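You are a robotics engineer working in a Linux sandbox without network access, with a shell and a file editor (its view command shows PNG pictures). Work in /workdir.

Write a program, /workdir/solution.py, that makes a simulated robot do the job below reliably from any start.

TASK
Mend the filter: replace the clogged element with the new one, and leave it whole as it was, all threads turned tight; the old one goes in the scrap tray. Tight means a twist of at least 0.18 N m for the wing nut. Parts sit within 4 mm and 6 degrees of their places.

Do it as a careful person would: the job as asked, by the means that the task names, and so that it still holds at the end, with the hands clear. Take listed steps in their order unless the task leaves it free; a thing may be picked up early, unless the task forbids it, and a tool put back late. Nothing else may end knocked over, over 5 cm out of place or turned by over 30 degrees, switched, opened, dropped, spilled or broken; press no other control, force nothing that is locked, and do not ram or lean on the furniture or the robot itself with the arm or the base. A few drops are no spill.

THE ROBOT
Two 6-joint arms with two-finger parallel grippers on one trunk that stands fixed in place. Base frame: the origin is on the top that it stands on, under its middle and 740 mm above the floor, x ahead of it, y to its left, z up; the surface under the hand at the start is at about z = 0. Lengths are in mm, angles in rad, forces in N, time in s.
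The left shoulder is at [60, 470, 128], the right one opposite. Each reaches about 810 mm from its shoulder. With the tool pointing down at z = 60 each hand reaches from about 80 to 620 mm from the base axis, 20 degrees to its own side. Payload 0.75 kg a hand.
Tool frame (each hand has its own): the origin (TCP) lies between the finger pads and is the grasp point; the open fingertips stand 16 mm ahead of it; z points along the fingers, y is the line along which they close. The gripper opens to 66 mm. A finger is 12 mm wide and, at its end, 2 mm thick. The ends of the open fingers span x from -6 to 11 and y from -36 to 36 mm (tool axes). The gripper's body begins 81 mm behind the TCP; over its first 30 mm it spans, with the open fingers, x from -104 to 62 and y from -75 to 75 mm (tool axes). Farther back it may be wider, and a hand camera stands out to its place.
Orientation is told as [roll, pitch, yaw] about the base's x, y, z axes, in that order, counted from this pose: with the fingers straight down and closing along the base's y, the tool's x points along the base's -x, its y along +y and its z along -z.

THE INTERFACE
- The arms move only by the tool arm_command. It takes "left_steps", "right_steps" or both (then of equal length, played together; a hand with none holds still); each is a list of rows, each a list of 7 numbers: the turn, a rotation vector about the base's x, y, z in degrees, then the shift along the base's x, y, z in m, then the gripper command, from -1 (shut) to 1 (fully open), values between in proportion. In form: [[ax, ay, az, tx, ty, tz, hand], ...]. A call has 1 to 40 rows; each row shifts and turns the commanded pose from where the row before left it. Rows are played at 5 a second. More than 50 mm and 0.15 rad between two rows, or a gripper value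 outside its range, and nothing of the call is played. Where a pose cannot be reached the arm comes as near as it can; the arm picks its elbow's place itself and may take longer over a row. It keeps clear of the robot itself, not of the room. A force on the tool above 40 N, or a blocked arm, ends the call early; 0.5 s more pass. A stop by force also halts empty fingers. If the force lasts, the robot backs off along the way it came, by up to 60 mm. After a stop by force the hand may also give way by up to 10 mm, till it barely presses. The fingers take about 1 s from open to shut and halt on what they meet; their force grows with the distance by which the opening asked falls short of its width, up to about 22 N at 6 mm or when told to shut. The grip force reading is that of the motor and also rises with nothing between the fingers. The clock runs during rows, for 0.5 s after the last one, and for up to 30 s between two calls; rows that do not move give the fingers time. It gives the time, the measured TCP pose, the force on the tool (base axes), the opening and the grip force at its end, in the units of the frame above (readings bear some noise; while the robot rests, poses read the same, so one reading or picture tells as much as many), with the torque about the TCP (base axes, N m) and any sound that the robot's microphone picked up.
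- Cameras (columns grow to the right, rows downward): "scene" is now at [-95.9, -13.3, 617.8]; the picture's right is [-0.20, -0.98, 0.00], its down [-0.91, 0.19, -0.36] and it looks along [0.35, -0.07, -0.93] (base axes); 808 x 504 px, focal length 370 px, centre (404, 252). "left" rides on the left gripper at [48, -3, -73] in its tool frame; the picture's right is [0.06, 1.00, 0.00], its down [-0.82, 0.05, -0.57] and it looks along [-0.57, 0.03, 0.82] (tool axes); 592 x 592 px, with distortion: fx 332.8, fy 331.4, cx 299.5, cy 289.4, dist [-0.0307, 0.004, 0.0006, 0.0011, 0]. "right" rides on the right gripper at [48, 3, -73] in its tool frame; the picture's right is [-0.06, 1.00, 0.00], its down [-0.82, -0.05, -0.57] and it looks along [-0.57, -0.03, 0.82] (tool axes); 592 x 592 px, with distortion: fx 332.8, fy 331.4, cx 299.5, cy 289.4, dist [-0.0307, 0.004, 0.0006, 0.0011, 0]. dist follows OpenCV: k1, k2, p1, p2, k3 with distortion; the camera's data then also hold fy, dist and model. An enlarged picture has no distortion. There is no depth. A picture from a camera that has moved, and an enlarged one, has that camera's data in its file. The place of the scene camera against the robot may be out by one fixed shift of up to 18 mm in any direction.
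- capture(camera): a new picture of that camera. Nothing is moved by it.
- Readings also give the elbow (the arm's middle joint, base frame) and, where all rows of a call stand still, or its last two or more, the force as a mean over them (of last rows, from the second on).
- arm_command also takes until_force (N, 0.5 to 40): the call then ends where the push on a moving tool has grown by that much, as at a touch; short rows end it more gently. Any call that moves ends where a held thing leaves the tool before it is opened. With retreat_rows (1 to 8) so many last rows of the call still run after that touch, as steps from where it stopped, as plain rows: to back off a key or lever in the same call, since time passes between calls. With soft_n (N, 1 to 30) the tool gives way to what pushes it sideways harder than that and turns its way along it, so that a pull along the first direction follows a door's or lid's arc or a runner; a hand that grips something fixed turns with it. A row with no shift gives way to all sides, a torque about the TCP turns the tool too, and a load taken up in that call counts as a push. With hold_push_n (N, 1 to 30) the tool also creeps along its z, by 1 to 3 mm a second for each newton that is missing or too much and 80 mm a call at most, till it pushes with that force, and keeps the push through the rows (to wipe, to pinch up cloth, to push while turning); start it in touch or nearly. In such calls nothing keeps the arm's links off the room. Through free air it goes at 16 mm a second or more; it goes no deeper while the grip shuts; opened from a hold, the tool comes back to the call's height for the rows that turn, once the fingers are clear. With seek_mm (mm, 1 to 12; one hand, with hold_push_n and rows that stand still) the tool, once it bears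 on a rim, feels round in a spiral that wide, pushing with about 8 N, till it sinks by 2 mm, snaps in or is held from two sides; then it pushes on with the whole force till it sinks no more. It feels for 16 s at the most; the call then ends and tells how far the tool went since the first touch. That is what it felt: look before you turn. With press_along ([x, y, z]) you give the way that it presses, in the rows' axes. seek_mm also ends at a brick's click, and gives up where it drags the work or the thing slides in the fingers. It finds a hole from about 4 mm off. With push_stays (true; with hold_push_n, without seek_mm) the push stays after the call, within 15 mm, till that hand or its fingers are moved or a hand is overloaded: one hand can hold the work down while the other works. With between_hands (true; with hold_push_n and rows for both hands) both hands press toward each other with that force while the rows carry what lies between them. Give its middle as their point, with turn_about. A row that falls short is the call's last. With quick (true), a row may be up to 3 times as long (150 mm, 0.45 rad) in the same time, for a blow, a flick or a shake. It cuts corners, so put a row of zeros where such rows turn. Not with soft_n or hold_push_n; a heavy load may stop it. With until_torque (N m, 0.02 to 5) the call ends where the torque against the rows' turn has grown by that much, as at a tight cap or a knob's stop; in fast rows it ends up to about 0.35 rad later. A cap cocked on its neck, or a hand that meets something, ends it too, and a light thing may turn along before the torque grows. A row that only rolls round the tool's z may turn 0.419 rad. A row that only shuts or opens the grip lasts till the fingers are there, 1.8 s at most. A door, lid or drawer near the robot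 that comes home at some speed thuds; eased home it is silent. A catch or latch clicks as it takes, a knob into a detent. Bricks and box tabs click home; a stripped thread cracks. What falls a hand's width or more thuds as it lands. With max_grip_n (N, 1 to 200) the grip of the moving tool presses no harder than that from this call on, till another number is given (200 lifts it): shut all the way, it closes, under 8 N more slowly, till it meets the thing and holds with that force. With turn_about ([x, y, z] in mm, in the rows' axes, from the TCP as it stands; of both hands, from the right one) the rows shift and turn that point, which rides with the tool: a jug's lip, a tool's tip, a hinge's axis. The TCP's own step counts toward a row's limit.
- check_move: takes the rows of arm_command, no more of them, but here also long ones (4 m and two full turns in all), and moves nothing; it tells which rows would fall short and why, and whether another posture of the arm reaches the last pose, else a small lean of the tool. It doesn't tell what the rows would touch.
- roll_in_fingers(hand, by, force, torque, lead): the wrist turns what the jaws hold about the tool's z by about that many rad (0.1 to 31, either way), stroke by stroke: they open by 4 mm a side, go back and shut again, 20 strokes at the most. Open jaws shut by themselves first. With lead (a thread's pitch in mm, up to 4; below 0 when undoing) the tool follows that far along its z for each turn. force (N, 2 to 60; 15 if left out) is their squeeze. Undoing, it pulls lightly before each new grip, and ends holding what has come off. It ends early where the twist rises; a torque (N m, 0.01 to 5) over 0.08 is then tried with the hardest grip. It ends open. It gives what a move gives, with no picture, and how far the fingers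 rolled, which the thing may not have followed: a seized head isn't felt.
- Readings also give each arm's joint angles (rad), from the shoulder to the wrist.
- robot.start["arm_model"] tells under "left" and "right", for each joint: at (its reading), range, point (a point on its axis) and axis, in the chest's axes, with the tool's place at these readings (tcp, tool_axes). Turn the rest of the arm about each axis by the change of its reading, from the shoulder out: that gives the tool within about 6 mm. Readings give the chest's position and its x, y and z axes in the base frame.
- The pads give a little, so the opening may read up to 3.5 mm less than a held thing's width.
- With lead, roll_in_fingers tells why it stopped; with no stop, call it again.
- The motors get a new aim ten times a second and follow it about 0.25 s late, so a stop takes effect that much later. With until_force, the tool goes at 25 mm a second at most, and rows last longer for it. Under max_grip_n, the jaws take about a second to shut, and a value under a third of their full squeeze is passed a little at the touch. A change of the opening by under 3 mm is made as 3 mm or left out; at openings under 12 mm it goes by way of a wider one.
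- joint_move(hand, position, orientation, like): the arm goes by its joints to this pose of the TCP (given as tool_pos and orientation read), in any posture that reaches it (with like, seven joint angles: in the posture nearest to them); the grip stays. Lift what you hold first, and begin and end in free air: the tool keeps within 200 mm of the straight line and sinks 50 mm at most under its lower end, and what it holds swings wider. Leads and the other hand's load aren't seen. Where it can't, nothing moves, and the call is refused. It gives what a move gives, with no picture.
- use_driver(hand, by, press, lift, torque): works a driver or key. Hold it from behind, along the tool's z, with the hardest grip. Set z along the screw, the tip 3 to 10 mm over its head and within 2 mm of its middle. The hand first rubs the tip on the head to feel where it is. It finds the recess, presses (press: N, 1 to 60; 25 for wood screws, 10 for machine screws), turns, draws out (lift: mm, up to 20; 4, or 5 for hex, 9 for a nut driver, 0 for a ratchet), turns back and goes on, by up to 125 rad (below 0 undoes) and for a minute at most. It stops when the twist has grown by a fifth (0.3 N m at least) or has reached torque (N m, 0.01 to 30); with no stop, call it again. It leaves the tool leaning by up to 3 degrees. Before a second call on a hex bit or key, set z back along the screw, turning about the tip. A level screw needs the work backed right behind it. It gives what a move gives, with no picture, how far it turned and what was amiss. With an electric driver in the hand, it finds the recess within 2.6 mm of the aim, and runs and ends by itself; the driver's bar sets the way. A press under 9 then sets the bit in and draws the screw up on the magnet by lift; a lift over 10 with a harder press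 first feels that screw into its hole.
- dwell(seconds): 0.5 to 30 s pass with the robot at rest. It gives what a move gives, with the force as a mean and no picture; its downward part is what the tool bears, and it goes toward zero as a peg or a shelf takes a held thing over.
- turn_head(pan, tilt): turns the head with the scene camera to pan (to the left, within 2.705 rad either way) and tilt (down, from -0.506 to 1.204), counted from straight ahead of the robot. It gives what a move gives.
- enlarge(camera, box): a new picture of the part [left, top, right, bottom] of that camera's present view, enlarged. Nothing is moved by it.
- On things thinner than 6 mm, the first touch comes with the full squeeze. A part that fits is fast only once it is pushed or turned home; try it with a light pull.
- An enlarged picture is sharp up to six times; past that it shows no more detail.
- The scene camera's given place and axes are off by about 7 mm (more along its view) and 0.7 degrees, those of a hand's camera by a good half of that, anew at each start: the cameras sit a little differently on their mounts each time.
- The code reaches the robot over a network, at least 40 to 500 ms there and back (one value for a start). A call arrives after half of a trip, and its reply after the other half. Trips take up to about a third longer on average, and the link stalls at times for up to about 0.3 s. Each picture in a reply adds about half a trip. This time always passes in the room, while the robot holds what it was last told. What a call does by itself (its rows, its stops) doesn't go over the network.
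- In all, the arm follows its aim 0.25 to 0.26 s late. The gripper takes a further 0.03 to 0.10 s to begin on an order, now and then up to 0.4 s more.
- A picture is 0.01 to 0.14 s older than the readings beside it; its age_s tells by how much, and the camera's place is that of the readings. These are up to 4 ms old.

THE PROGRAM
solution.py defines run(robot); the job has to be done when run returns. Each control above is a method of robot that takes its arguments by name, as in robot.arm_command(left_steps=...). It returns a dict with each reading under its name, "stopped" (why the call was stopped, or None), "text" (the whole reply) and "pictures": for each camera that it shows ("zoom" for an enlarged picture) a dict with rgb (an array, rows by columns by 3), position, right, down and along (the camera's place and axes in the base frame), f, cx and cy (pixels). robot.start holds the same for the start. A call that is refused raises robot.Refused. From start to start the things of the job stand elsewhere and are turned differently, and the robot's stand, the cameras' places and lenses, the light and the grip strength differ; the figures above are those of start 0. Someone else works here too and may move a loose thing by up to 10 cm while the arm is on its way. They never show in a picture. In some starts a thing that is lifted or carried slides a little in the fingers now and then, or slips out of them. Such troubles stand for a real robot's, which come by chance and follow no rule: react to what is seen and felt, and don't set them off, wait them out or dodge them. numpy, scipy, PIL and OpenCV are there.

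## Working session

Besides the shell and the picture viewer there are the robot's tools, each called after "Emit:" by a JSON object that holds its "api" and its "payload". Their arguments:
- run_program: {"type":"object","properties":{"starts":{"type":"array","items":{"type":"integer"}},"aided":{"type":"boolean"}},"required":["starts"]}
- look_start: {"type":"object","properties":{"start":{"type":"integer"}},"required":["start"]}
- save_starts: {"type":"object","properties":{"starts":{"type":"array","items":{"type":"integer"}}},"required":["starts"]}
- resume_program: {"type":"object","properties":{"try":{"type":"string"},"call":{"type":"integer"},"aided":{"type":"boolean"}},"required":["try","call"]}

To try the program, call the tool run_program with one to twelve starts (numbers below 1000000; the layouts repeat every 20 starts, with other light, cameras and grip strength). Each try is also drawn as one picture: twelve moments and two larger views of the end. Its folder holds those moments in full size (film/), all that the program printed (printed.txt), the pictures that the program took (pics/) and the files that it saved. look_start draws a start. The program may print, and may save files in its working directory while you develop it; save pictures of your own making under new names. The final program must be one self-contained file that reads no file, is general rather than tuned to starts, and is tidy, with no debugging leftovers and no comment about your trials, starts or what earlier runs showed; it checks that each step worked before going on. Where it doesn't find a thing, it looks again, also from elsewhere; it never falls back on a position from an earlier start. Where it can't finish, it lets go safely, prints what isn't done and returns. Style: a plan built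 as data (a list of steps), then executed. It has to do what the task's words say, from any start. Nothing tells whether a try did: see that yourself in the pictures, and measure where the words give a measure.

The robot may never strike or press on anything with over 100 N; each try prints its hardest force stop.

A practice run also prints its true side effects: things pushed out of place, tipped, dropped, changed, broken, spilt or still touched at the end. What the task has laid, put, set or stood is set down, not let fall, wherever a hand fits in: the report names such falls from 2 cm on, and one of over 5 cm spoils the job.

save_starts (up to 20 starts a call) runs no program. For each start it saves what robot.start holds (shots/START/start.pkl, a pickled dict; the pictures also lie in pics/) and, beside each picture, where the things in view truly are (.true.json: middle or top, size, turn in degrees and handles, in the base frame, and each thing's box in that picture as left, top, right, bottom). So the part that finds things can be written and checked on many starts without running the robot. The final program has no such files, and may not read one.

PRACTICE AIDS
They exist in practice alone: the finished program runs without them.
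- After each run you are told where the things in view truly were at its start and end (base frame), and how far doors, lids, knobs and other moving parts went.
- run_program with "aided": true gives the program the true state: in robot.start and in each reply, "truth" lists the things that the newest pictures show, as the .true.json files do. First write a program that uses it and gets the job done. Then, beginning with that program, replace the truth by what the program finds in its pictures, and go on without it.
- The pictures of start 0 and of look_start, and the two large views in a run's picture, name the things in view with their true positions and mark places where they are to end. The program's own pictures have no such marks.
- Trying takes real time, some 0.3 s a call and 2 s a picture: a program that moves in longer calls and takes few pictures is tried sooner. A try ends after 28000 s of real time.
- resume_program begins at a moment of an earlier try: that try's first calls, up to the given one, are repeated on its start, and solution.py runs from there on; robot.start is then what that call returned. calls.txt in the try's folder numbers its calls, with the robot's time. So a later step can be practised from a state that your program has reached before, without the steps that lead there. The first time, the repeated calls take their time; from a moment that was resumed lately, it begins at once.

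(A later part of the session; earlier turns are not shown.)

```bash
cd /workdir && cat src/00*.py 2>/dev/null; cat src/10_geom.py src/20_shapes.py
```

```text
from dataclasses import dataclass
from functools import cached_property

import cv2
import numpy as np
from scipy.spatial import ConvexHull
from scipy.spatial.transform import Rotation

UP = np.array([0.0, 0.0, 1.0])
FINGERS_DOWN = np.diag([-1.0, 1.0, -1.0])


# ---------------------------------------------------------------- geometry

def rot(vector):
    return Rotation.from_rotvec(vector).as_matrix()


def rotvec(matrix):
    return Rotation.from_matrix(matrix).as_rotvec()


def unit(vector):
    return np.asarray(vector, float) / np.linalg.norm(vector)


def wrap(angle, period=2 * np.pi):
    return (angle + period / 2) % period - period / 2


def swing(a, b):
    """The smallest turn that lays direction a on direction b."""
    axis = np.cross(a, b)
    size = np.linalg.norm(axis)
    return rot(axis / size * np.arctan2(size, np.dot(a, b))) if size > 1e-9 else np.eye(3)


class Pose:
    """A rigid frame: axes R (as columns) and origin p."""

    def __init__(self, R=np.eye(3), p=(0, 0, 0)):
        self.R, self.p = np.array(R, float), np.array(p, float)

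    def __matmul__(self, other):
        return Pose(self.R @ other.R, self.R @ other.p + self.p)

    def __call__(self, points):
        return np.asarray(points, float) @ self.R.T + self.p

    @property
    def inv(self):
        return Pose(self.R.T, -self.R.T @ self.p)

    @property
    def z(self):
        return self.R[:, 2]

    @property
    def tilt(self):
        return np.degrees(np.arccos(np.clip(self.R[2, 2], -1, 1)))

    @property
    def yaw(self):
        return np.arctan2(self.R[1, 0], self.R[0, 0])

    def shifted(self, shift):
        return Pose(self.R, self.p + shift)

    def turned(self, turn, about):
        return Pose(turn @ self.R, turn @ (self.p - about) + about)


def standing(place, yaw=0.0):
    return Pose(rot(UP * yaw), place)



# ---------------------------------------------------------------- shapes (mm; each stands on its own origin)

class Solid:
    """The convex hull of some points, in one colour; weight tells how far its outline is trusted."""

    def __init__(self, points, colour="", weight=1.0):
        self.points, self.colour, self.weight = np.array(points, float), colour, weight

    @cached_property
    def planes(self):
        return np.unique(ConvexHull(self.points, qhull_options="QJ").equations.round(3), axis=0)

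    def distance(self, points):
        """How far points are outside of it, at the least."""
        return (points @ self.planes[:, :3].T + self.planes[:, 3]).max(axis=1)


def lathe(*profile, sides=48, at=(0, 0)):
    angles = np.arange(sides) * 2 * np.pi / sides
    return np.array([[at[0] + r * np.cos(a), at[1] + r * np.sin(a), z] for r, z in profile for a in angles])


def block(xs, ys, zs):
    return np.array([[x, y, z] for x in xs for y in ys for z in zs], float)


def base_shape():
    solids = [Solid(block((-54.4, 54.4), (-74, 74), (0, 6.6)), "dark")]
    solids += [Solid(lathe((5.3, 10.5), sides=6, at=(x, y)), "light", 2) for x in (-43.4, 43.4) for y in (-63, 63)]
    for side in (-1, 1):
        port = Pose([[1, 0, 0], [0, 0, side], [0, -side, 0]], (0, 0, 53.7))
        solids += [Solid(port(lathe((4.8, 63), (4.8, 81.8), sides=24)), "yellow", 2),
                   Solid(port(lathe((8.5, 56), (8.5, 63), sides=6)), "yellow", 0),
                   Solid(block((-13.2, 13.2), (38 * side, 54.3 * side), (6, 65.9)), "light", 0.3)]
    return solids + [Solid(lathe((40.5, 30), (40.5, 75)), "light", 0), Solid(lathe((38, 77)), "dark"),
                     Solid(lathe((BOWL_RADIUS, 77), (BOWL_RADIUS, BOWL_RIM)), "light")]


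def stud_shape(foot):
    return [Solid(lathe((5, foot), (4.5, STUD_TOP), sides=16), "stud", 0)]


def nut_shape():
    wing = ((6, 2), (6, 12), (13.5, 23.5), (20, 23.5), (21.8, 20.4), (19.1, 8.5))
    return [Solid(lathe((9, 0), (9, 12.2)), "brass"), Solid(lathe((4.1, 12.2), sides=24), "bore")] + [
        Solid([[x, side * y, z] for x in (-2, 2) for y, z in wing], "brass") for side in (-1, 1)]


def cover_shape():
    return [Solid(lathe((39, 0), (39, 45.8), (17, 52)), "paint"), Solid(lathe((16.5, 52), (16.5, 67)), "paint"),
            Solid(lathe((5.6, 68), sides=24), "black", 2)]


def spring_shape():
    return [Solid(lathe((14, 0), (14, 1.2)), "steel"), Solid(lathe((12.5, 2), (12.5, 15)), "coil", 0),
            Solid(lathe((14, 14.8), (14, 16)), "steel")]


def element_shape(wall, cap):
    return [Solid(lathe((27.5, 0), (27.5, 64)), wall), Solid(lathe((27.5, 65), (27.5, 66)), cap),
            Solid(lathe((6.8, 66), sides=24), "bore")]


def finger_shape(opening):
    """The two fingers, in the tool's frame."""
    return [Solid(np.vstack([block((-2.5, 7.5), side * (opening / 2 + np.array([0, 2])), [16]),
                             block((-25.5, 15), side * (opening / 2 + np.array([8.4, 23])), [-25])]), "black")
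            for side in (-1, 1)]


STUD_TOP, BOWL_RIM, BOWL_RADIUS = 158.0, 82.5, 32.5
BASE = base_shape()
TRAY = [Solid(np.vstack([block((-66, 66), (-71, 71), [0]), block((-70, 70), (-75, 75), [30])]), "red")]
LEAFLET = [Solid(np.vstack([block((-96, -93), (-210, 210), [0]), block((-3, 0), (-210, 210), [265])]), "paper")]
LEAFLET_FRAME = np.vstack([LEAFLET[0].points, block([96], (-210, 210), [0])])
MAST = np.vstack([lathe((30, 0), sides=8), lathe((30, 570), sides=8, at=(-120, 0))])
ARM_FOOT = lathe((80, 0), (60, 190), sides=12)
```

```bash
cd /workdir && cat src/30_vision.py
```

```text
# ---------------------------------------------------------------- pictures

TABLE_GREEN = np.array([80.0, 117.0, 91.0])
PLAIN_COLOURS = ("cream", "steel", "brown")


def ramp(value, low, high):
    return np.clip((value - low) / (high - low), 0, 1)


def shade(rgb, colour):
    """How much white-balanced pixels look like a colour, from 0 to 1."""
    r, g, b = np.moveaxis(rgb + 5.0, -1, 0)
    top = np.maximum(np.maximum(r, g), b)
    if colour == "green":
        return ramp(g / r, 1.12, 1.32) * ramp(g / b, 1.0, 1.14) * ramp(g, 18, 34)
    if colour == "blue":
        return ramp(b / r, 1.2, 1.55) * ramp(b / g, 0.95, 1.15) * ramp(b, 20, 40)
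    if colour in ("yellow", "cream"):
        return ramp(g / b, 1.4, 1.8) * ramp(r / g, 0.85, 1.0) * ramp(r / g, 2.1, 1.7) * ramp(r, 25, 50)
    if colour == "brass":
        return ramp(g / b, 1.2, 1.55) * ramp(r / g, 0.76, 0.9) * ramp(r / g, 2.1, 1.7) * ramp(r, 8, 16)
    if colour == "bore":
        return ramp(top, 110, 55)
    if colour == "brown":
        return ramp(r / g, 1.02, 1.12) * ramp(r / g, 1.8, 1.5) * ramp(g / b, 2.1, 1.7) * ramp(r, 14, 26) * ramp(r, 150, 110)
    if colour == "red":
        return ramp(r / g, 1.7, 2.3) * ramp(g / b, 1.7, 1.3) * ramp(r, 30, 60)
    if colour == "light":
        return ramp(np.minimum(np.minimum(r, g), b) / top, 0.7, 0.84) * ramp(top, 65, 115)
    if colour == "paper":
        return ramp(np.minimum(np.minimum(r, g), b) / top, 0.68, 0.8) * ramp(top, 128, 162)
    if colour == "steel":
        return ramp(np.minimum(np.minimum(r, g), b) / top, 0.72, 0.85) * ramp(top, 45, 75)
    if colour == "dark":
        return ramp(top, 120, 85) * (1 - shade(rgb, "green")) * (1 - shade(rgb, "blue")) * (1 - shade(rgb, "yellow"))
    if colour == "black":
        return ramp(top, 55, 32)
    if colour == "paint":
        return np.maximum(ramp(b / r, 1.1, 1.45) * ramp(b / g, 0.95, 1.12) * ramp(b, 14, 28), 0.3 * shade(rgb, "light"))
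    raise ValueError(colour)


def white_balance(rgb, last_gains):
    """Gains that give the table its usual green; the last ones if too little of it shows."""
    pixels = cv2.blur(rgb, (5, 5))[::4, ::4].reshape(-1, 3).astype(float)
    r, g, b = pixels.T
    table = pixels[(g > 1.18 * r) & (g > 1.03 * b) & (g > 45)]
    if len(table) < 0.04 * len(pixels):
        return np.array(last_gains)
    lit = table[table[:, 1] >= np.percentile(table[:, 1], 30)]
    return TABLE_GREEN / np.median(lit, axis=0)


class View:
    """A picture with its camera."""

    def __init__(self, picture, gains=(1.0, 1.0, 1.0)):
        rgb = np.asarray(picture["rgb"])
        self.f = picture["f"]
        self.centre = np.array([picture["cx"], picture["cy"]]) - 0.5
        if picture.get("dist") is not None:
            lens = np.array([[self.f, 0, self.centre[0]], [0, picture["fy"], self.centre[1]], [0, 0, 1]])
            ideal = lens.copy()
            ideal[1, 1] = self.f
            rgb = cv2.undistort(rgb, lens, np.array(picture["dist"], float), None, ideal)
        self.gains = white_balance(rgb, gains)
        self.rgb = (cv2.GaussianBlur(rgb.astype(np.float32), (0, 0), 0.7) * self.gains).astype(np.float32)
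        self.size = np.array(rgb.shape[1::-1])
        axes = np.array([picture["right"], picture["down"], picture["along"]]).T
        self.camera = Pose(Rotation.from_matrix(axes).as_matrix(), picture["position"])

    def project(self, points):
        local = self.camera.inv(points)
        return self.centre + self.f * local[..., :2] / np.maximum(local[..., 2:], 5.0)

    def rays(self, pixels):
        flat = (np.asarray(pixels, float) - self.centre) / self.f
        return np.concatenate([flat, np.ones_like(flat[..., :1])], axis=-1) @ self.camera.R.T

    def at_height(self, pixels, z):
        rays = self.rays(pixels)
        return self.camera.p + rays * (z - self.camera.p[2]) / rays[..., 2:]

    def shows(self, pixels, margin=0):
        return np.all((pixels >= margin) & (pixels <= self.size - 1 - margin), axis=-1)

    def sample(self, pixels):
        pixels = pixels.astype(np.float32)
        return cv2.remap(self.rgb, pixels[..., 0], pixels[..., 1], cv2.INTER_LINEAR, borderMode=cv2.BORDER_REPLICATE)


# ---------------------------------------------------------------- fitting shapes to pictures

def paint(view, bodies):
    """Draws bodies, given as (solids, pose), far to near. Returns the picture of solid numbers and the outlines."""
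    drawn = []
    for number, (solids, pose) in enumerate(bodies):
        for solid in solids:
            world = pose(solid.points)
            if view.camera.inv(world)[:, 2].min() < 8:
                continue
            pixels = view.project(world)
            hull = cv2.convexHull(pixels.astype(np.float32), returnPoints=False)[:, 0]
            drawn.append((number, solid, hull, pixels[hull]))
    labels = np.full(view.size[::-1], -1, np.int32)
    for label, (_, _, _, outline) in enumerate(drawn):
        cv2.fillConvexPoly(labels, np.round(np.clip(outline, -8000, 8000) * 8).astype(np.int32), label, shift=3)
    return labels, drawn


def outline_points(view, bodies, own, spacing=3.0):
    """Points on the visible colour borders of body number own: places on it, outward normals, colours."""
    labels, drawn = paint(view, bodies)
    colours = np.array([solid.colour for _, solid, _, _ in drawn] + [""])
    found = []
    for label, (number, solid, hull, outline) in enumerate(drawn):
        if number != own or not solid.weight:
            continue
        sides = np.roll(outline, -1, axis=0) - outline
        lengths = np.linalg.norm(sides, axis=1) + 1e-9
        ends = np.cumsum(lengths)
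        marks = np.arange(spacing / 2, ends[-1], max(spacing, ends[-1] / 250))
        side = np.searchsorted(ends, marks)
        share = (1 - (ends[side] - marks) / lengths[side])[:, None]
        places = solid.points[hull[side]] * (1 - share) + solid.points[np.roll(hull, -1)[side]] * share
        normals = sides[side, ::-1] * [1, -1] / lengths[side, None]
        pixels = view.project(bodies[own][1](places))
        keep = view.shows(pixels, 6)
        places, normals, pixels = places[keep], normals[keep], pixels[keep]
        inner, outer = (labels[tuple(np.round(pixels + k * normals).astype(int).T[::-1])] for k in (-1.5, 3.5))
        keep = (inner == label) & (outer < label) & (colours[outer] != solid.colour)
        if keep.any():
            found.append((solid, places[keep], normals[keep]))
    return found


def find_borders(view, pixels, normals, colour, reach):
    """Along each normal, the offset in pixels at which the colour ends, and how clearly it does."""
    steps = np.arange(-reach - 4, reach + 5)
    profile = view.sample(pixels[:, None] + steps[:, None] * normals[:, None])
    member = shade(profile, colour)
    middle = np.arange(4, len(steps) - 4)
    drop = sum(member[:, middle - k] - member[:, middle + k] for k in (1, 2, 3)) / 3
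    change = np.linalg.norm(profile[:, middle - 1] - profile[:, middle + 1], axis=2)
    if reach <= 6 and colour in PLAIN_COLOURS:
        contrast = change / (np.linalg.norm(profile[:, middle - 1], axis=2) + 30)
        drop = np.maximum(drop, 0.6 * member[:, middle - 2] * ramp(contrast, 0.03, 0.2))
    change /= change.max(axis=1, keepdims=True) + 1e-6
    best = np.argmax(drop * (0.7 + 0.3 * change) - 0.25 * (steps[middle] / reach) ** 2, axis=1)
    rows = np.arange(len(pixels))
    window = profile[rows[:, None], best[:, None] + np.arange(1, 8)]
    contrast = window[:, 0] - window[:, -1]
    inside = np.einsum("nkc,nc->nk", window - window[:, -1:], contrast) / (np.sum(contrast ** 2, 1)[:, None] + 1e-6)
    return steps[middle][best] + np.clip(inside.sum(axis=1) - 3.5, -2, 2), drop[rows, best]


def fit(view, bodies, own, slack, pivot=(0, 0, 0), reaches=(18, 13, 9, 6, 4, 3, 3)):
    """Moves body number own onto its borders in the picture.

    slack: how far it may be off, as (shift x, y, z in mm, turn x, y, z in degrees) about the pivot on it.
    Returns its pose and the share of its outline that the picture bears out.
    """
    bodies = list(bodies)
    solids, first = bodies[own]
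    pose, share = first, 0.0
    stiffness = 1 / (np.array(slack, float) * np.repeat([1, np.pi / 180], 3)) ** 2
    for reach in reaches:
        bodies[own] = (solids, pose)
        groups = outline_points(view, bodies, own)
        if sum(len(places) for _, places, _ in groups) < 12:
            return pose, 0.0
        columns = []
        for solid, places, normals in groups:
            pixels = view.project(pose(places))
            offset, clear = find_borders(view, pixels, normals, solid.colour, reach)
            columns.append((places, normals, pixels + offset[:, None] * normals,
                            ramp(clear, 0.2, 0.5), np.full(len(places), solid.weight)))
        places, normals, targets, clear, weight = map(np.concatenate, zip(*columns))
        for _ in range(4):
            world, centre = pose(places), pose(pivot)
            local = view.camera.inv(world)
            miss = np.sum((targets - view.project(world)) * normals, axis=1)
            pull = np.column_stack([normals, -np.sum(normals * local[:, :2], axis=1) / local[:, 2]])
            pull = (pull * view.f / local[:, 2:]) @ view.camera.R.T
            jacobian = np.hstack([pull, np.cross(world - centre, pull)])
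            trust = 0.3 * weight * clear / (1 + (miss / (reach / 4)) ** 2) / max(1.0, reach / 4) ** 2
            moved = np.r_[centre - first(pivot), rotvec(pose.R @ first.R.T)]
            step = np.linalg.solve((jacobian.T * trust) @ jacobian + np.diag(stiffness),
                                   (jacobian.T * trust) @ miss - stiffness * moved)
            pose = pose.turned(rot(step[3:]), centre).shifted(step[:3])
        share = np.sum(weight * clear * (np.abs(miss) < 1.5)) / np.sum(weight)
    return pose, share


def sweep(view, bodies, own, radius):
    """Slides a body's outline over the picture. Returns the best shift in pixels and its score from 0 to 1."""
    groups = outline_points(view, bodies, own, spacing=6.0)
    if not groups:
        return np.zeros(2), 0.0
    scale, span = 2, int(radius / 2) + 1
    small = cv2.GaussianBlur(cv2.resize(view.rgb, None, fx=1 / scale, fy=1 / scale, interpolation=cv2.INTER_AREA), (0, 0), 0.6)
    border, maps = span + 3, {}
    score, total = np.zeros((2 * span + 1, 2 * span + 1), np.float32), 0.0
    for solid, places, normals in groups:
        if solid.colour not in maps:
            maps[solid.colour] = np.pad(cv2.GaussianBlur(shade(small, solid.colour), (0, 0), 1.0), border)
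        pixels = view.project(bodies[own][1](places)) / scale
        for sign in (1, -1):
            for u, v in np.round(pixels - sign * 2 * normals).astype(int) + border:
                score += sign * solid.weight * maps[solid.colour][v - span:v + span + 1, u - span:u + span + 1]
        total += solid.weight * len(places)
    v, u = np.unravel_index(np.argmax(score), score.shape)
    return scale * np.array([u - span, v - span], float), score[v, u] / total


def locate(view, bodies, own, starts, doubt, slack, pivot):
    """Looks for body number own within doubt mm of each start pose. Returns the best pose and its share."""
    bodies, found = list(bodies), []
    solids = bodies[own][0]
    for start in starts:
        bodies[own] = (solids, start)
        radius = doubt * view.f / max(view.camera.inv(start(pivot))[2], 40)
        shift, score = sweep(view, bodies, own, min(radius, 200))
        centre = view.project(start(pivot))
        turned = start.turned(swing(view.rays(centre), view.rays(centre + shift)), view.camera.p)
        found.append((score, Pose(start.R, turned(pivot) - start.R @ pivot)))
    fits = []
    for _, pose in sorted(found, key=lambda entry: -entry[0])[:3]:
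        bodies[own] = (solids, pose)
        fits.append(fit(view, bodies, own, slack, pivot))
    return max(fits, key=lambda entry: entry[1])


def all_points(solids):
    return np.vstack([solid.points for solid in solids])


def patches(view, colour):
    """The middle and the area of each patch of a colour."""
    mask = cv2.morphologyEx((shade(view.rgb, colour) > 0.5).astype(np.uint8), cv2.MORPH_CLOSE, np.ones((3, 3)))
    outlines = cv2.findContours(mask, cv2.RETR_EXTERNAL, cv2.CHAIN_APPROX_SIMPLE)[0]
    moments = [cv2.moments(cv2.convexHull(outline)) for outline in outlines]
    return [(np.array([m["m10"], m["m01"]]) / m["m00"], m["m00"]) for m in moments if m["m00"] > 20]


def picture_area(view, points):
    return cv2.contourArea(cv2.convexHull(view.project(points).astype(np.float32)))


def box_around(view, points, margin, least):
    """A box of the picture's own proportions that holds the points and a margin in pixels."""
    pixels = np.clip(view.project(points), 0, view.size)
    low, high = pixels.min(axis=0) - margin, pixels.max(axis=0) + margin
    size = view.size * np.clip(((high - low) / view.size).max(), least, 0.98)
    corner = np.clip((low + high - size) / 2, 0, view.size - size)
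    return [int(x) for x in np.r_[corner, corner + size]]
```

```bash
cd /workdir && cat src/40_arm.py src/50_hand.py
```

```text
# ---------------------------------------------------------------- arms

JOINTS = [0, 1, 3, 4, 5, 6]
DEAD_BAND = np.array([5.3, 13.0, 8.0, 1.0, 1.0, 6.0]) / 1000
SAG = np.array([0.0, -17.0, -10.0, 0.0, -1.0, 0.0]) / 1000
FULL_OPENING = 66.0
ROLL_LIMIT = 2.95
LEAST_ELBOW = 0.42


class Trouble(Exception):
    """Something did not work, and may be tried again."""


class Link:
    """The robot, with the newest of all its readings."""

    def __init__(self, robot):
        self.robot, self.state = robot, dict(robot.start)

    def call(self, control, **arguments):
        try:
            reply = getattr(self.robot, control)(**arguments)
        except self.robot.Refused as refusal:
            raise Trouble(f"{control} was refused: {refusal}") from refusal
        self.state.update(reply)
        return reply


class Arm:
    """One arm. Its joints sag and trail their command by a dead band, which every move makes up for."""

    def __init__(self, link, side):
        self.link, self.side = link, side
        model, chest = link.state["arm_model"][side], np.array(link.state["chest position"])
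        self.zero = np.array(model["at"])[JOINTS]
        self.limits = np.array(model["range"])[JOINTS]
        self.pivots = np.array(model["point"])[JOINTS] + chest
        self.axes = np.array([unit(axis) for axis in np.array(model["axis"])[JOINTS]])
        self.tool_zero = Pose(rot(rotvec(np.array(model["tool_axes"]).T)), np.array(model["tcp"]) + chest)
        self.shoulder = self.pivots[1]
        self.roll_sign = np.sign(self.axes[5] @ -self.tool_zero.z)
        self.sag = SAG.copy()
        self.command, self.command_known = self.joints + self.sag, False
        self.grip = 1.0

    def reading(self, name):
        return np.array(self.link.state[f"{self.side}_{name}"], float)

    @property
    def read_pose(self):
        turn = Rotation.from_euler("xyz", self.reading("orientation")).as_matrix()
        return Pose(turn @ FINGERS_DOWN, self.reading("tool_pos"))

    @property
    def opening(self):
        return float(self.reading("opening"))

    @property
    def joints(self):
        return self.inverse(self.read_pose, self.reading("joint angles")[JOINTS])[0]

    def bearing(self, place):
        return np.arctan2(place[1] - self.shoulder[1], place[0] - self.shoulder[0])

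    def reach_to(self, place):
        return np.linalg.norm(np.asarray(place)[..., :2] - self.shoulder[:2], axis=-1)

    def forward(self, joints):
        """The tool's pose and its Jacobian."""
        chain, axes, pivots = Pose(), [], []
        for axis, pivot, turn in zip(self.axes, self.pivots, rot(self.axes * (joints - self.zero)[:, None])):
            axes.append(chain.R @ axis)
            pivots.append(chain(pivot))
            chain = chain @ Pose(turn, pivot - turn @ pivot)
        tool = chain @ self.tool_zero
        return tool, np.vstack([np.cross(axes, tool.p - np.array(pivots)).T, np.array(axes).T])

    def inverse(self, pose, joints):
        """Joint angles near the given ones for a pose, and whether they reach it."""
        joints, scale = np.array(joints, float), np.repeat([1.0, 200.0], 3)
        for _ in range(25):
            tool, jacobian = self.forward(joints)
            miss = np.r_[pose.p - tool.p, rotvec(pose.R @ tool.R.T)] * scale
            if np.abs(miss).max() < 0.02:
                return joints, True
            jacobian = jacobian * scale[:, None]
            step = np.linalg.solve(jacobian.T @ jacobian + 4 * np.eye(6), jacobian.T @ miss)
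            joints = np.clip(joints + step / max(1, np.abs(step).max() / 0.4), *self.limits.T)
            joints[2] = max(joints[2], 0.15)
        return joints, False

    def posture(self, pose):
        """Joint angles with the elbow up for a pose, and whether they reach it with room to spare."""
        seed = np.array([self.bearing(pose.p) * np.sign(self.axes[0][2]), 0.2, 1.2, 0.0, 1.7, 0.0])
        tool = self.forward(seed)[0]
        twist = Pose(tool.R.T @ swing(pose.z, tool.z) @ pose.R).yaw
        seed[5] = np.clip(-twist * self.roll_sign, -ROLL_LIMIT, ROLL_LIMIT)
        joints, reached = self.inverse(pose, seed)
        room = np.minimum(joints - self.limits[:, 0], self.limits[:, 1] - joints).min()
        return joints, reached and room > 0.06 and joints[2] > LEAST_ELBOW

    def send(self, commands, still=1, **options):
        """Plays one row for each joint command, and tells whether the call was stopped."""
        commands = [self.command] + list(commands)
        commands += commands[-1:] * still
        aims = [self.forward(command)[0] for command in commands]
        rows = [[float(x) for x in (*np.degrees(rotvec(b.R @ a.R.T)), *((b.p - a.p) / 1000), self.grip)]
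                for a, b in zip(aims, aims[1:])]
        for first in range(0, len(rows), 40):
            reply = self.link.call("arm_command", **{self.side + "_steps": rows[first:first + 40]}, **options)
            self.command = commands[:first + 41][-1]
            if reply["stopped"] or "out of reach" in reply["text"] or "hold_push_n" in options:
                self.command, self.command_known = self.joints + self.sag / 2, False
                if "on the row's line" in (reply["stopped"] or ""):
                    here = self.forward(self.command)[0].p
                    self.command = commands[np.argmin([np.linalg.norm(aim.p - here) for aim in aims])]
                return True
        return False

    def follow(self, path, free=True, **options):
        """Takes the joints along a path; in free air it learns how far they sag."""
        last, command, commands = self.joints, self.command, []
        way, run = np.zeros(6), np.zeros(6)
        for joints in path:
            step = np.where(np.abs(joints - last) > 0.0008, joints - last, 0.0)
            run = np.where(step * way < 0, 0.0, run) + np.abs(step)
            way = np.where(step != 0, np.sign(step), way)
            command = np.where(step != 0, joints + self.sag + DEAD_BAND * way, command)
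            last = last + step
            commands.append(command)
        stopped = self.send(self.in_short_rows(commands), **options)
        if free and not stopped:
            shortfall = np.clip(last - self.joints, -0.01, 0.01)
            self.sag = np.clip(self.sag + 0.5 * shortfall * (run > 0.002), SAG - 0.025, SAG + 0.025)
        return stopped

    def in_short_rows(self, commands):
        rows, last = [], self.command
        for command in commands:
            a, b = self.forward(last)[0], self.forward(command)[0]
            count = int(max(np.linalg.norm(b.p - a.p) / 45, np.linalg.norm(rotvec(b.R @ a.R.T)) / 0.14)) + 1
            rows += [last + (command - last) * (k + 1) / count for k in range(count)]
            last = command
        return rows

    def through(self, postures, step=30.0, **options):
        """Moves the TCP along straight lines from posture to posture."""
        path, start = [], self.joints
        for end in postures:
            a, b = self.forward(start)[0], self.forward(end)[0]
            turn = max(np.linalg.norm(rotvec(b.R @ a.R.T)), abs(end[5] - start[5]) / 2)
            count = int(np.ceil(max(np.linalg.norm(b.p - a.p) / step, turn / 0.12, 1)))
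            for share in np.arange(1, count + 1) / count:
                blend = start + share * (end - start)
                path.append(self.inverse(Pose(self.forward(blend)[0].R, a.p + share * (b.p - a.p)), blend)[0])
            start = end
        return self.follow(path, **options)

    def jump(self, joints):
        """Goes by the joints to a posture in free air, after which the command is known exactly."""
        aim = self.forward(joints + self.sag)[0]
        angles = Rotation.from_matrix(aim.R @ FINGERS_DOWN).as_euler("xyz")
        reply = self.link.call("joint_move", hand=self.side, position=aim.p.tolist(), orientation=angles.tolist(),
                               like=np.insert(joints, 2, 0.0).tolist())
        self.command_known = not reply["stopped"]
        self.command = (joints if self.command_known else self.joints) + self.sag

    def relax(self):
        """The command that leaves each joint where it is, in the middle of its dead band."""
        return self.joints + self.sag

    def roll(self, by, rate=0.4, start=None, **options):
        """Turns the last joint alone; by > 0 is counter-clockwise seen from above."""
        by, first = by * self.roll_sign, [] if start is None else [start]
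        start = self.command if start is None else start
        goal = start.copy()
        goal[5] = np.clip(self.joints[5] + by + DEAD_BAND[5] * np.sign(by), -ROLL_LIMIT - 0.05, ROLL_LIMIT + 0.05)
        count = int(abs(goal[5] - start[5]) / rate) + 1
        return self.send(first + [start + (goal - start) * (k + 1) / count for k in range(count)], **options)

    def set_opening(self, opening, **options):
        self.grip = 2 * min(opening, FULL_OPENING) / FULL_OPENING - 1
        self.send([], still=2, **options)


def hand_points():
    """Points on the open gripper, its camera and the wrist, in the tool's frame."""
    fingers = [block(np.linspace(*xs, 3), (-y, y), [z]) for xs, y, z in (
        ((-6, 11), 36, 16), ((-16, 13), 46, -5), ((-26, 15), 56, -25), ((-35, 25), 66, -55))]
    body = block(np.linspace(-104, 62, 11), np.linspace(-75, 75, 10), (-81, -111))
    camera = block((44, 61, 78), (-24, -8, 8, 24), (-56, -100))
    return np.vstack(fingers + [body, camera, lathe((50, -150), (50, -200), (50, -240), sides=10)])


HAND_POINTS = hand_points()


def tool_pose(place, yaw, lean=0.0):
    """Fingers down with the camera looking towards yaw; a lean swings the fingertips that way too."""
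    return Pose(rot(UP * yaw) @ rot([0, -np.radians(lean), 0]) @ FINGERS_DOWN, place)


class Hand(Arm):
    """An arm with its camera, and what the pictures have told about the errors of its readings."""

    def __init__(self, link, side):
        super().__init__(link, side)
        self.wide = View(link.state["pictures"][side])
        self.lens, self.lens_share = self.read_pose.inv @ self.wide.camera, 0.0
        self.gains = self.wide.gains
        self.skew, self.offset = np.eye(3), np.zeros(3)
        self.held, self.in_hand, self.lean = None, None, 0
        self.knows_filter = self.resting = False

    def skew_at(self, place):
        heading = rot(UP * self.bearing(place))
        return heading @ self.skew @ heading.T

    @property
    def pose(self):
        read = self.read_pose
        return Pose(self.skew_at(read.p) @ read.R, read.p + self.offset)

    @property
    def yaw(self):
        return Pose(self.pose.R @ FINGERS_DOWN).yaw

    @property
    def load(self):
        """The pose of the held part."""
        return self.pose @ self.in_hand

    @property
    def overhang(self):
        """How far the fingertips or the held part reach below the TCP."""
        return max(20.0, self.pose.p[2] - self.load(self.held.envelope)[:, 2].min() if self.held else 0.0)

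    def holding_at(self, place):
        """The pose of the tool that has the held part upright with its foot at a place."""
        load = self.load
        return self.pose.turned(swing(load.z, UP), load.p).shifted(place - load.p)

    def as_read(self, pose):
        return Pose(self.skew_at(pose.p - self.offset).T @ pose.R, pose.p - self.offset)

    def correct(self, move):
        """Takes note that the tool truly is at move @ pose."""
        true, read = move @ self.pose, self.read_pose
        heading = rot(UP * self.bearing(read.p))
        self.skew, self.offset = heading.T @ true.R @ read.R.T @ heading, true.p - read.p

    def go(self, goal, **options):
        """Moves straight to a pose nearby."""
        return self.through([self.inverse(self.as_read(goal), self.joints)[0]], **options)

    def settle(self, goal, across=0.8, along=2.0, tries=4, **options):
        """Moves to a pose nearby until it is there within so many mm across and along the vertical."""
        for _ in range(tries):
            miss = self.pose.p - goal.p
            turn = np.linalg.norm(rotvec(self.pose.R @ goal.R.T))
            if np.hypot(*miss[:2]) < across and abs(miss[2]) < along and turn < 0.025:
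                break
            if self.go(goal, **options):
                raise Trouble("the hand met something on its way")

    def lower(self, goal, step=2.5):
        """Goes down to a pose, but not beyond a touch; tells whether it touched something."""
        for _ in range(6):
            before = self.pose.p[2]
            if not self.go(goal, step=step, free=False, until_force=6):
                return self.pose.p[2] > goal.p[2] + 4
            if before - self.pose.p[2] < 0.8:
                return True
        return True

    def look(self, points, margin):
        """An enlarged picture of some points and so many mm around them."""
        self.wide.camera = self.pose @ self.lens
        depth = max(self.wide.camera.inv(points)[:, 2].mean(), 60)
        box = box_around(self.wide, points, margin * self.wide.f / depth + 12, 0.42)
        view = View(self.link.call("enlarge", camera=self.side, box=box)["pictures"]["zoom"], self.gains)
        view.camera, self.gains = self.wide.camera, view.gains
        return view

    @property
    def bodies(self):
        """What rides in front of the camera: the held part, then the fingers."""
        load = [(self.held.shape, self.load)] if self.held else []
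        return load + [(finger_shape(self.opening), self.pose)]

    def find_lens(self):
        """Finds where the camera sits from how it sees the open fingers, until it has had a clear view of them."""
        if self.lens_share > 0.8:
            return
        view = self.look(self.pose(block((-20, 12), (-42, 42), (16, -5))), 6)
        fingers, share = locate(view, self.bodies, 0, [self.pose], 12, [5, 5, 5, 0.4, 0.4, 0.4], np.array([0, 0, 16.0]))
        if share > max(self.lens_share, 0.4):
            self.lens, self.lens_share = fingers.inv @ view.camera, share
```

```bash
cd /workdir && cat src/60_bench.py
```

```text
# ---------------------------------------------------------------- the bench

HEAD_POSES = ((0.0, 1.0), (-0.55, 1.1), (0.55, 1.1))
GOOD_SHARE = 0.55
SMALL_LEANS = (0, 7, 14)
ALL_LEANS = (0, -7, 7, -14, 14, -21, 21, -28, 28)
SEAT_TOLERANCE = 2.5


@dataclass(eq=False)
class Part:
    name: str
    shape: list
    colour: str
    radius: float
    height: float
    seat: float
    grip_height: float
    width: float
    hollow: float = 0.0
    winged: bool = False
    place: str = "filter"
    pose: Pose = None

    @property
    def middle(self):
        return UP * self.height / 2

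    @property
    def seated(self):
        return self.place == "filter" and abs(self.pose.p[2] - self.seat) < SEAT_TOLERANCE

    @property
    def yaws(self):
        return np.radians(np.arange(0, 180, 15)) if self.winged else [0.0]

    @property
    def showing(self):
        """Its shape without what is down in the filter's bowl."""
        sunk = BOWL_RIM - self.pose.p[2] if self.place == "filter" and self.radius < BOWL_RADIUS else 0.0
        return [Solid(np.maximum(solid.points, [-np.inf, -np.inf, sunk]), solid.colour, solid.weight) for solid in self.shape]

    @property
    def envelope(self):
        return lathe((self.radius, 0), (self.radius, self.height), sides=12)


def job_parts():
    """From the bottom of the filter up. seat, grip_height and hollow (where its bore begins) count from its foot."""
    return {part.name: part for part in (
        Part("clogged element", element_shape("black", "brown"), "brown", 27.5, 66, 40, 62, 55.2),
        Part("new element", element_shape("yellow", "cream"), "yellow", 27.5, 66, 40, 62, 55.2, place="table"),
        Part("spring", spring_shape(), "steel", 14, 16, 106, 18.5, 27.1),
        Part("cover", cover_shape(), "blue", 39, 68, 76, 70, 32.5, hollow=50),
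        Part("wing nut", nut_shape(), "brass", 22, 24, 144, 18.5, 17.2, winged=True))}


def placed(solids, pose, weight=1.0):
    return [Solid(pose(solid.points), solid.colour, solid.weight * weight) for solid in solids]


def likely_places(view, shape, colour):
    """Places on the table where a patch of the colour has about the size of the shape, the likeliest first."""
    points, found = all_points(shape), []
    green = cv2.erode((shade(view.rgb, "green") > 0.5).astype(np.uint8), np.ones((7, 7)))
    if not green.any():
        return []
    table, middle = cv2.convexHull(cv2.findNonZero(green)), (points.min(axis=0) + points.max(axis=0)) / 2
    for pixel, area in patches(view, colour):
        place = view.at_height(pixel, middle[2]) - middle
        if view.rays(pixel)[2] < -0.2 and cv2.pointPolygonTest(table, view.project(place).tolist(), False) > 0:
            ratio = area / picture_area(view, points + place)
            if 0.15 < ratio < 2.2:
                found.append((abs(np.log(ratio / 0.85)), place))
    return [place for _, place in sorted(found, key=lambda entry: entry[0])]


class Bench:
    """What stands where, as last seen, and the ways to get at it."""

    def __init__(self, link, hands):
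        self.link, self.hands, self.parts = link, hands, job_parts()
        self.filter = self.tray = self.leaflet = self.overview = None
        self.head, self.scene_shift, self.gains = None, np.zeros(3), (1.0, 1.0, 1.0)
        self.taken_spots = []

    @property
    def worker(self):
        return min(self.hands, key=lambda hand: hand.reach_to(self.filter.p))

    def scene_view(self, box=None):
        if box is None:
            picture = self.link.call("capture", camera="scene")["pictures"]["scene"]
        else:
            picture = self.link.call("enlarge", camera="scene", box=box)["pictures"]["zoom"]
        view = View(picture, self.gains)
        view.camera, self.gains = view.camera.shifted(self.scene_shift), view.gains
        return view

    def search_scene(self, shape, colour, yaws, marked=None):
        """Looks for a shape on the table with the head's camera, from one head pose after another."""
        points = all_points(shape)
        middle = points.mean(axis=0) * UP
        for head in HEAD_POSES:
            if head != self.head:
                self.link.call("turn_head", pan=head[0], tilt=head[1])
                self.head = head
            wide = self.scene_view()
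            if head == HEAD_POSES[0]:
                self.overview = wide
            for place in [place for place in likely_places(wide, marked or shape, colour) if self.is_open(place)][:4]:
                view = self.scene_view(box_around(wide, points + place, 24, 0.2))
                bodies, own = self.among_others(view, shape, standing(place))
                pose, share = locate(view, bodies, own, [standing(place, yaw) for yaw in yaws], 35,
                                     [20, 20, 15 if self.filter is None else 4, 0.7, 0.7, 10], middle)
                if share > GOOD_SHARE:
                    return pose
        return None

    def is_open(self, place):
        """Whether a loose thing can stand there, as neither the filter nor the leaflet does."""
        if self.filter is not None and np.all(np.abs(self.filter.inv(place)[:2]) < (55, 75)):
            return False
        return self.leaflet is None or not np.all(np.abs(self.leaflet.inv(place)[:2] - (300, 0)) < (390, 215))

    def filter_shape(self, without=None):
        """The base with what sits on it; only the base and a seated cover are sure enough to measure by."""
        solids, top = list(BASE), BOWL_RIM
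        for part in self.parts.values():
            if part.place == "filter" and part is not without:
                solids += placed(part.showing, self.filter.inv @ part.pose, 0.5 * (part.name == "cover" and part.seated))
                top = part.pose.p[2] + part.height
        return solids + (stud_shape(top) if top < STUD_TOP else [])

    def among_others(self, view, shape, pose):
        """A body with those that may hide it, from far to near, and its number."""
        bodies = [(shape, pose)] + [(part.shape, part.pose) for part in self.parts.values()
                                    if part.place == "table" and part.pose is not None and part.shape is not shape]
        if self.filter is not None:
            bodies.append((self.filter_shape(), self.filter))
        bodies.sort(key=lambda body: -np.linalg.norm((body[1].p - view.camera.p)[:2]))
        return bodies, [solids is shape for solids, _ in bodies].index(True)

    def obstacles(self, hand, part):
        """Envelopes of all that a hand has to keep clear of while it holds a part."""
        clouds = [self.filter(block((-55, 55), (-82, 82), (0, 66))), self.filter(lathe((41, 0), (41, 77), sides=12)),
                  self.filter(lathe((7, 0), (7, STUD_TOP), sides=8)), self.tray(all_points(TRAY)),
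                  MAST + hand.offset, ARM_FOOT + hand.shoulder * [1, 1, 0] + hand.offset]
        clouds += [other.pose(other.envelope) for other in self.parts.values()
                   if other is not part and other.pose is not None and other.place != "hand"
                   and not (other.place == "filter" and part.place == "filter")]
        if self.leaflet is not None:
            clouds.append(self.leaflet(LEAFLET_FRAME))
        return [Solid(cloud) for cloud in clouds]

    def hold_at(self, hand, part, foot, lean, any_yaw=False):
        """The best pose of the tool for a part whose foot is at a pose: (cost, pose), or None."""
        grip = foot.p + UP * (part.grip_height + 0.12 * abs(lean))
        over_stud = np.linalg.norm((foot.p - self.filter.p)[:2]) < 20
        lifted = UP * (STUD_TOP + 14 - foot.p[2] if over_stud else 80)
        if hand.reach_to(grip) > 580 + 4 * abs(lean):
            return None
        yaws = foot.yaw + np.pi / 2 + np.array([0, np.pi]) if part.winged and not any_yaw else np.arange(24) * np.pi / 12
        obstacles, best = self.obstacles(hand, part), None
        for yaw in yaws:
            pose = tool_pose(grip, yaw, lean)
            points = pose(HAND_POINTS[HAND_POINTS[:, 2] < -20])
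            room = min(obstacle.distance(points).min() for obstacle in obstacles)
            cost = abs(lean) + max(0.0, 30 - room) ** 2 / 15
            if room < 4 or (best and cost >= best[0]):
                continue
            for goal in (pose.shifted(lifted), pose):
                joints, reached = hand.posture(hand.as_read(goal))
                cost += abs(joints[5]) + 30 * max(0.0, 0.8 - joints[2]) if reached else np.inf
            if cost < (best[0] if best else np.inf):
                best = (cost, pose)
        return best

    def route(self, part, start, end, leans):
        """The hand and the lean that take a part from one pose of its foot to another: (hand, lean), or None."""
        best = (np.inf, None)
        for lean in leans:
            for hand in self.hands:
                if 2 * abs(lean) < best[0]:
                    there = self.hold_at(hand, part, end, lean, any_yaw=True)
                    here = there and self.hold_at(hand, part, start, lean)
                    if here and here[0] + there[0] < best[0]:
                        best = (here[0] + there[0], (hand, lean))
        return best[1]

    def seat_of(self, part):
        return self.filter.shifted(UP * part.seat)

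    def free_spots(self, hand, part):
        """Bare places on the table for a part that a hand holds, the handiest first."""
        spots = block(np.arange(40, 520, 20), np.arange(-440, 441, 20), [0])
        keep = (np.linalg.norm(spots - self.filter.p, axis=1) > 150) & (np.linalg.norm(spots, axis=1) > 150)
        keep &= np.linalg.norm(spots - self.tray.p, axis=1) > 130 + part.radius
        for place in self.taken_spots + [other.pose.p for other in self.parts.values()
                                         if other.place == "table" and other.pose is not None]:
            keep &= np.linalg.norm(spots - place, axis=1) > 110
        if self.leaflet is not None:
            keep &= Solid(self.leaflet(LEAFLET_FRAME)).distance(spots + UP) > 70
        spots = spots[keep & (hand.reach_to(spots) > 220)]
        pixels = self.overview.project(spots[:, None] + lathe((part.radius + 25, 0), (part.radius, 0), (8, 0), sides=16))
        bare = np.all(self.overview.shows(pixels) & (shade(self.overview.sample(pixels), "green") > 0.3), axis=1)
        cost = np.linalg.norm(spots - self.filter.p, axis=1)
        cost += sum(np.maximum(0, user.reach_to(spots) - 380) ** 2 / 100 for user in {hand, self.worker})
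        return [standing(spot) for spot in spots[bare][np.argsort(cost[bare])]]
```

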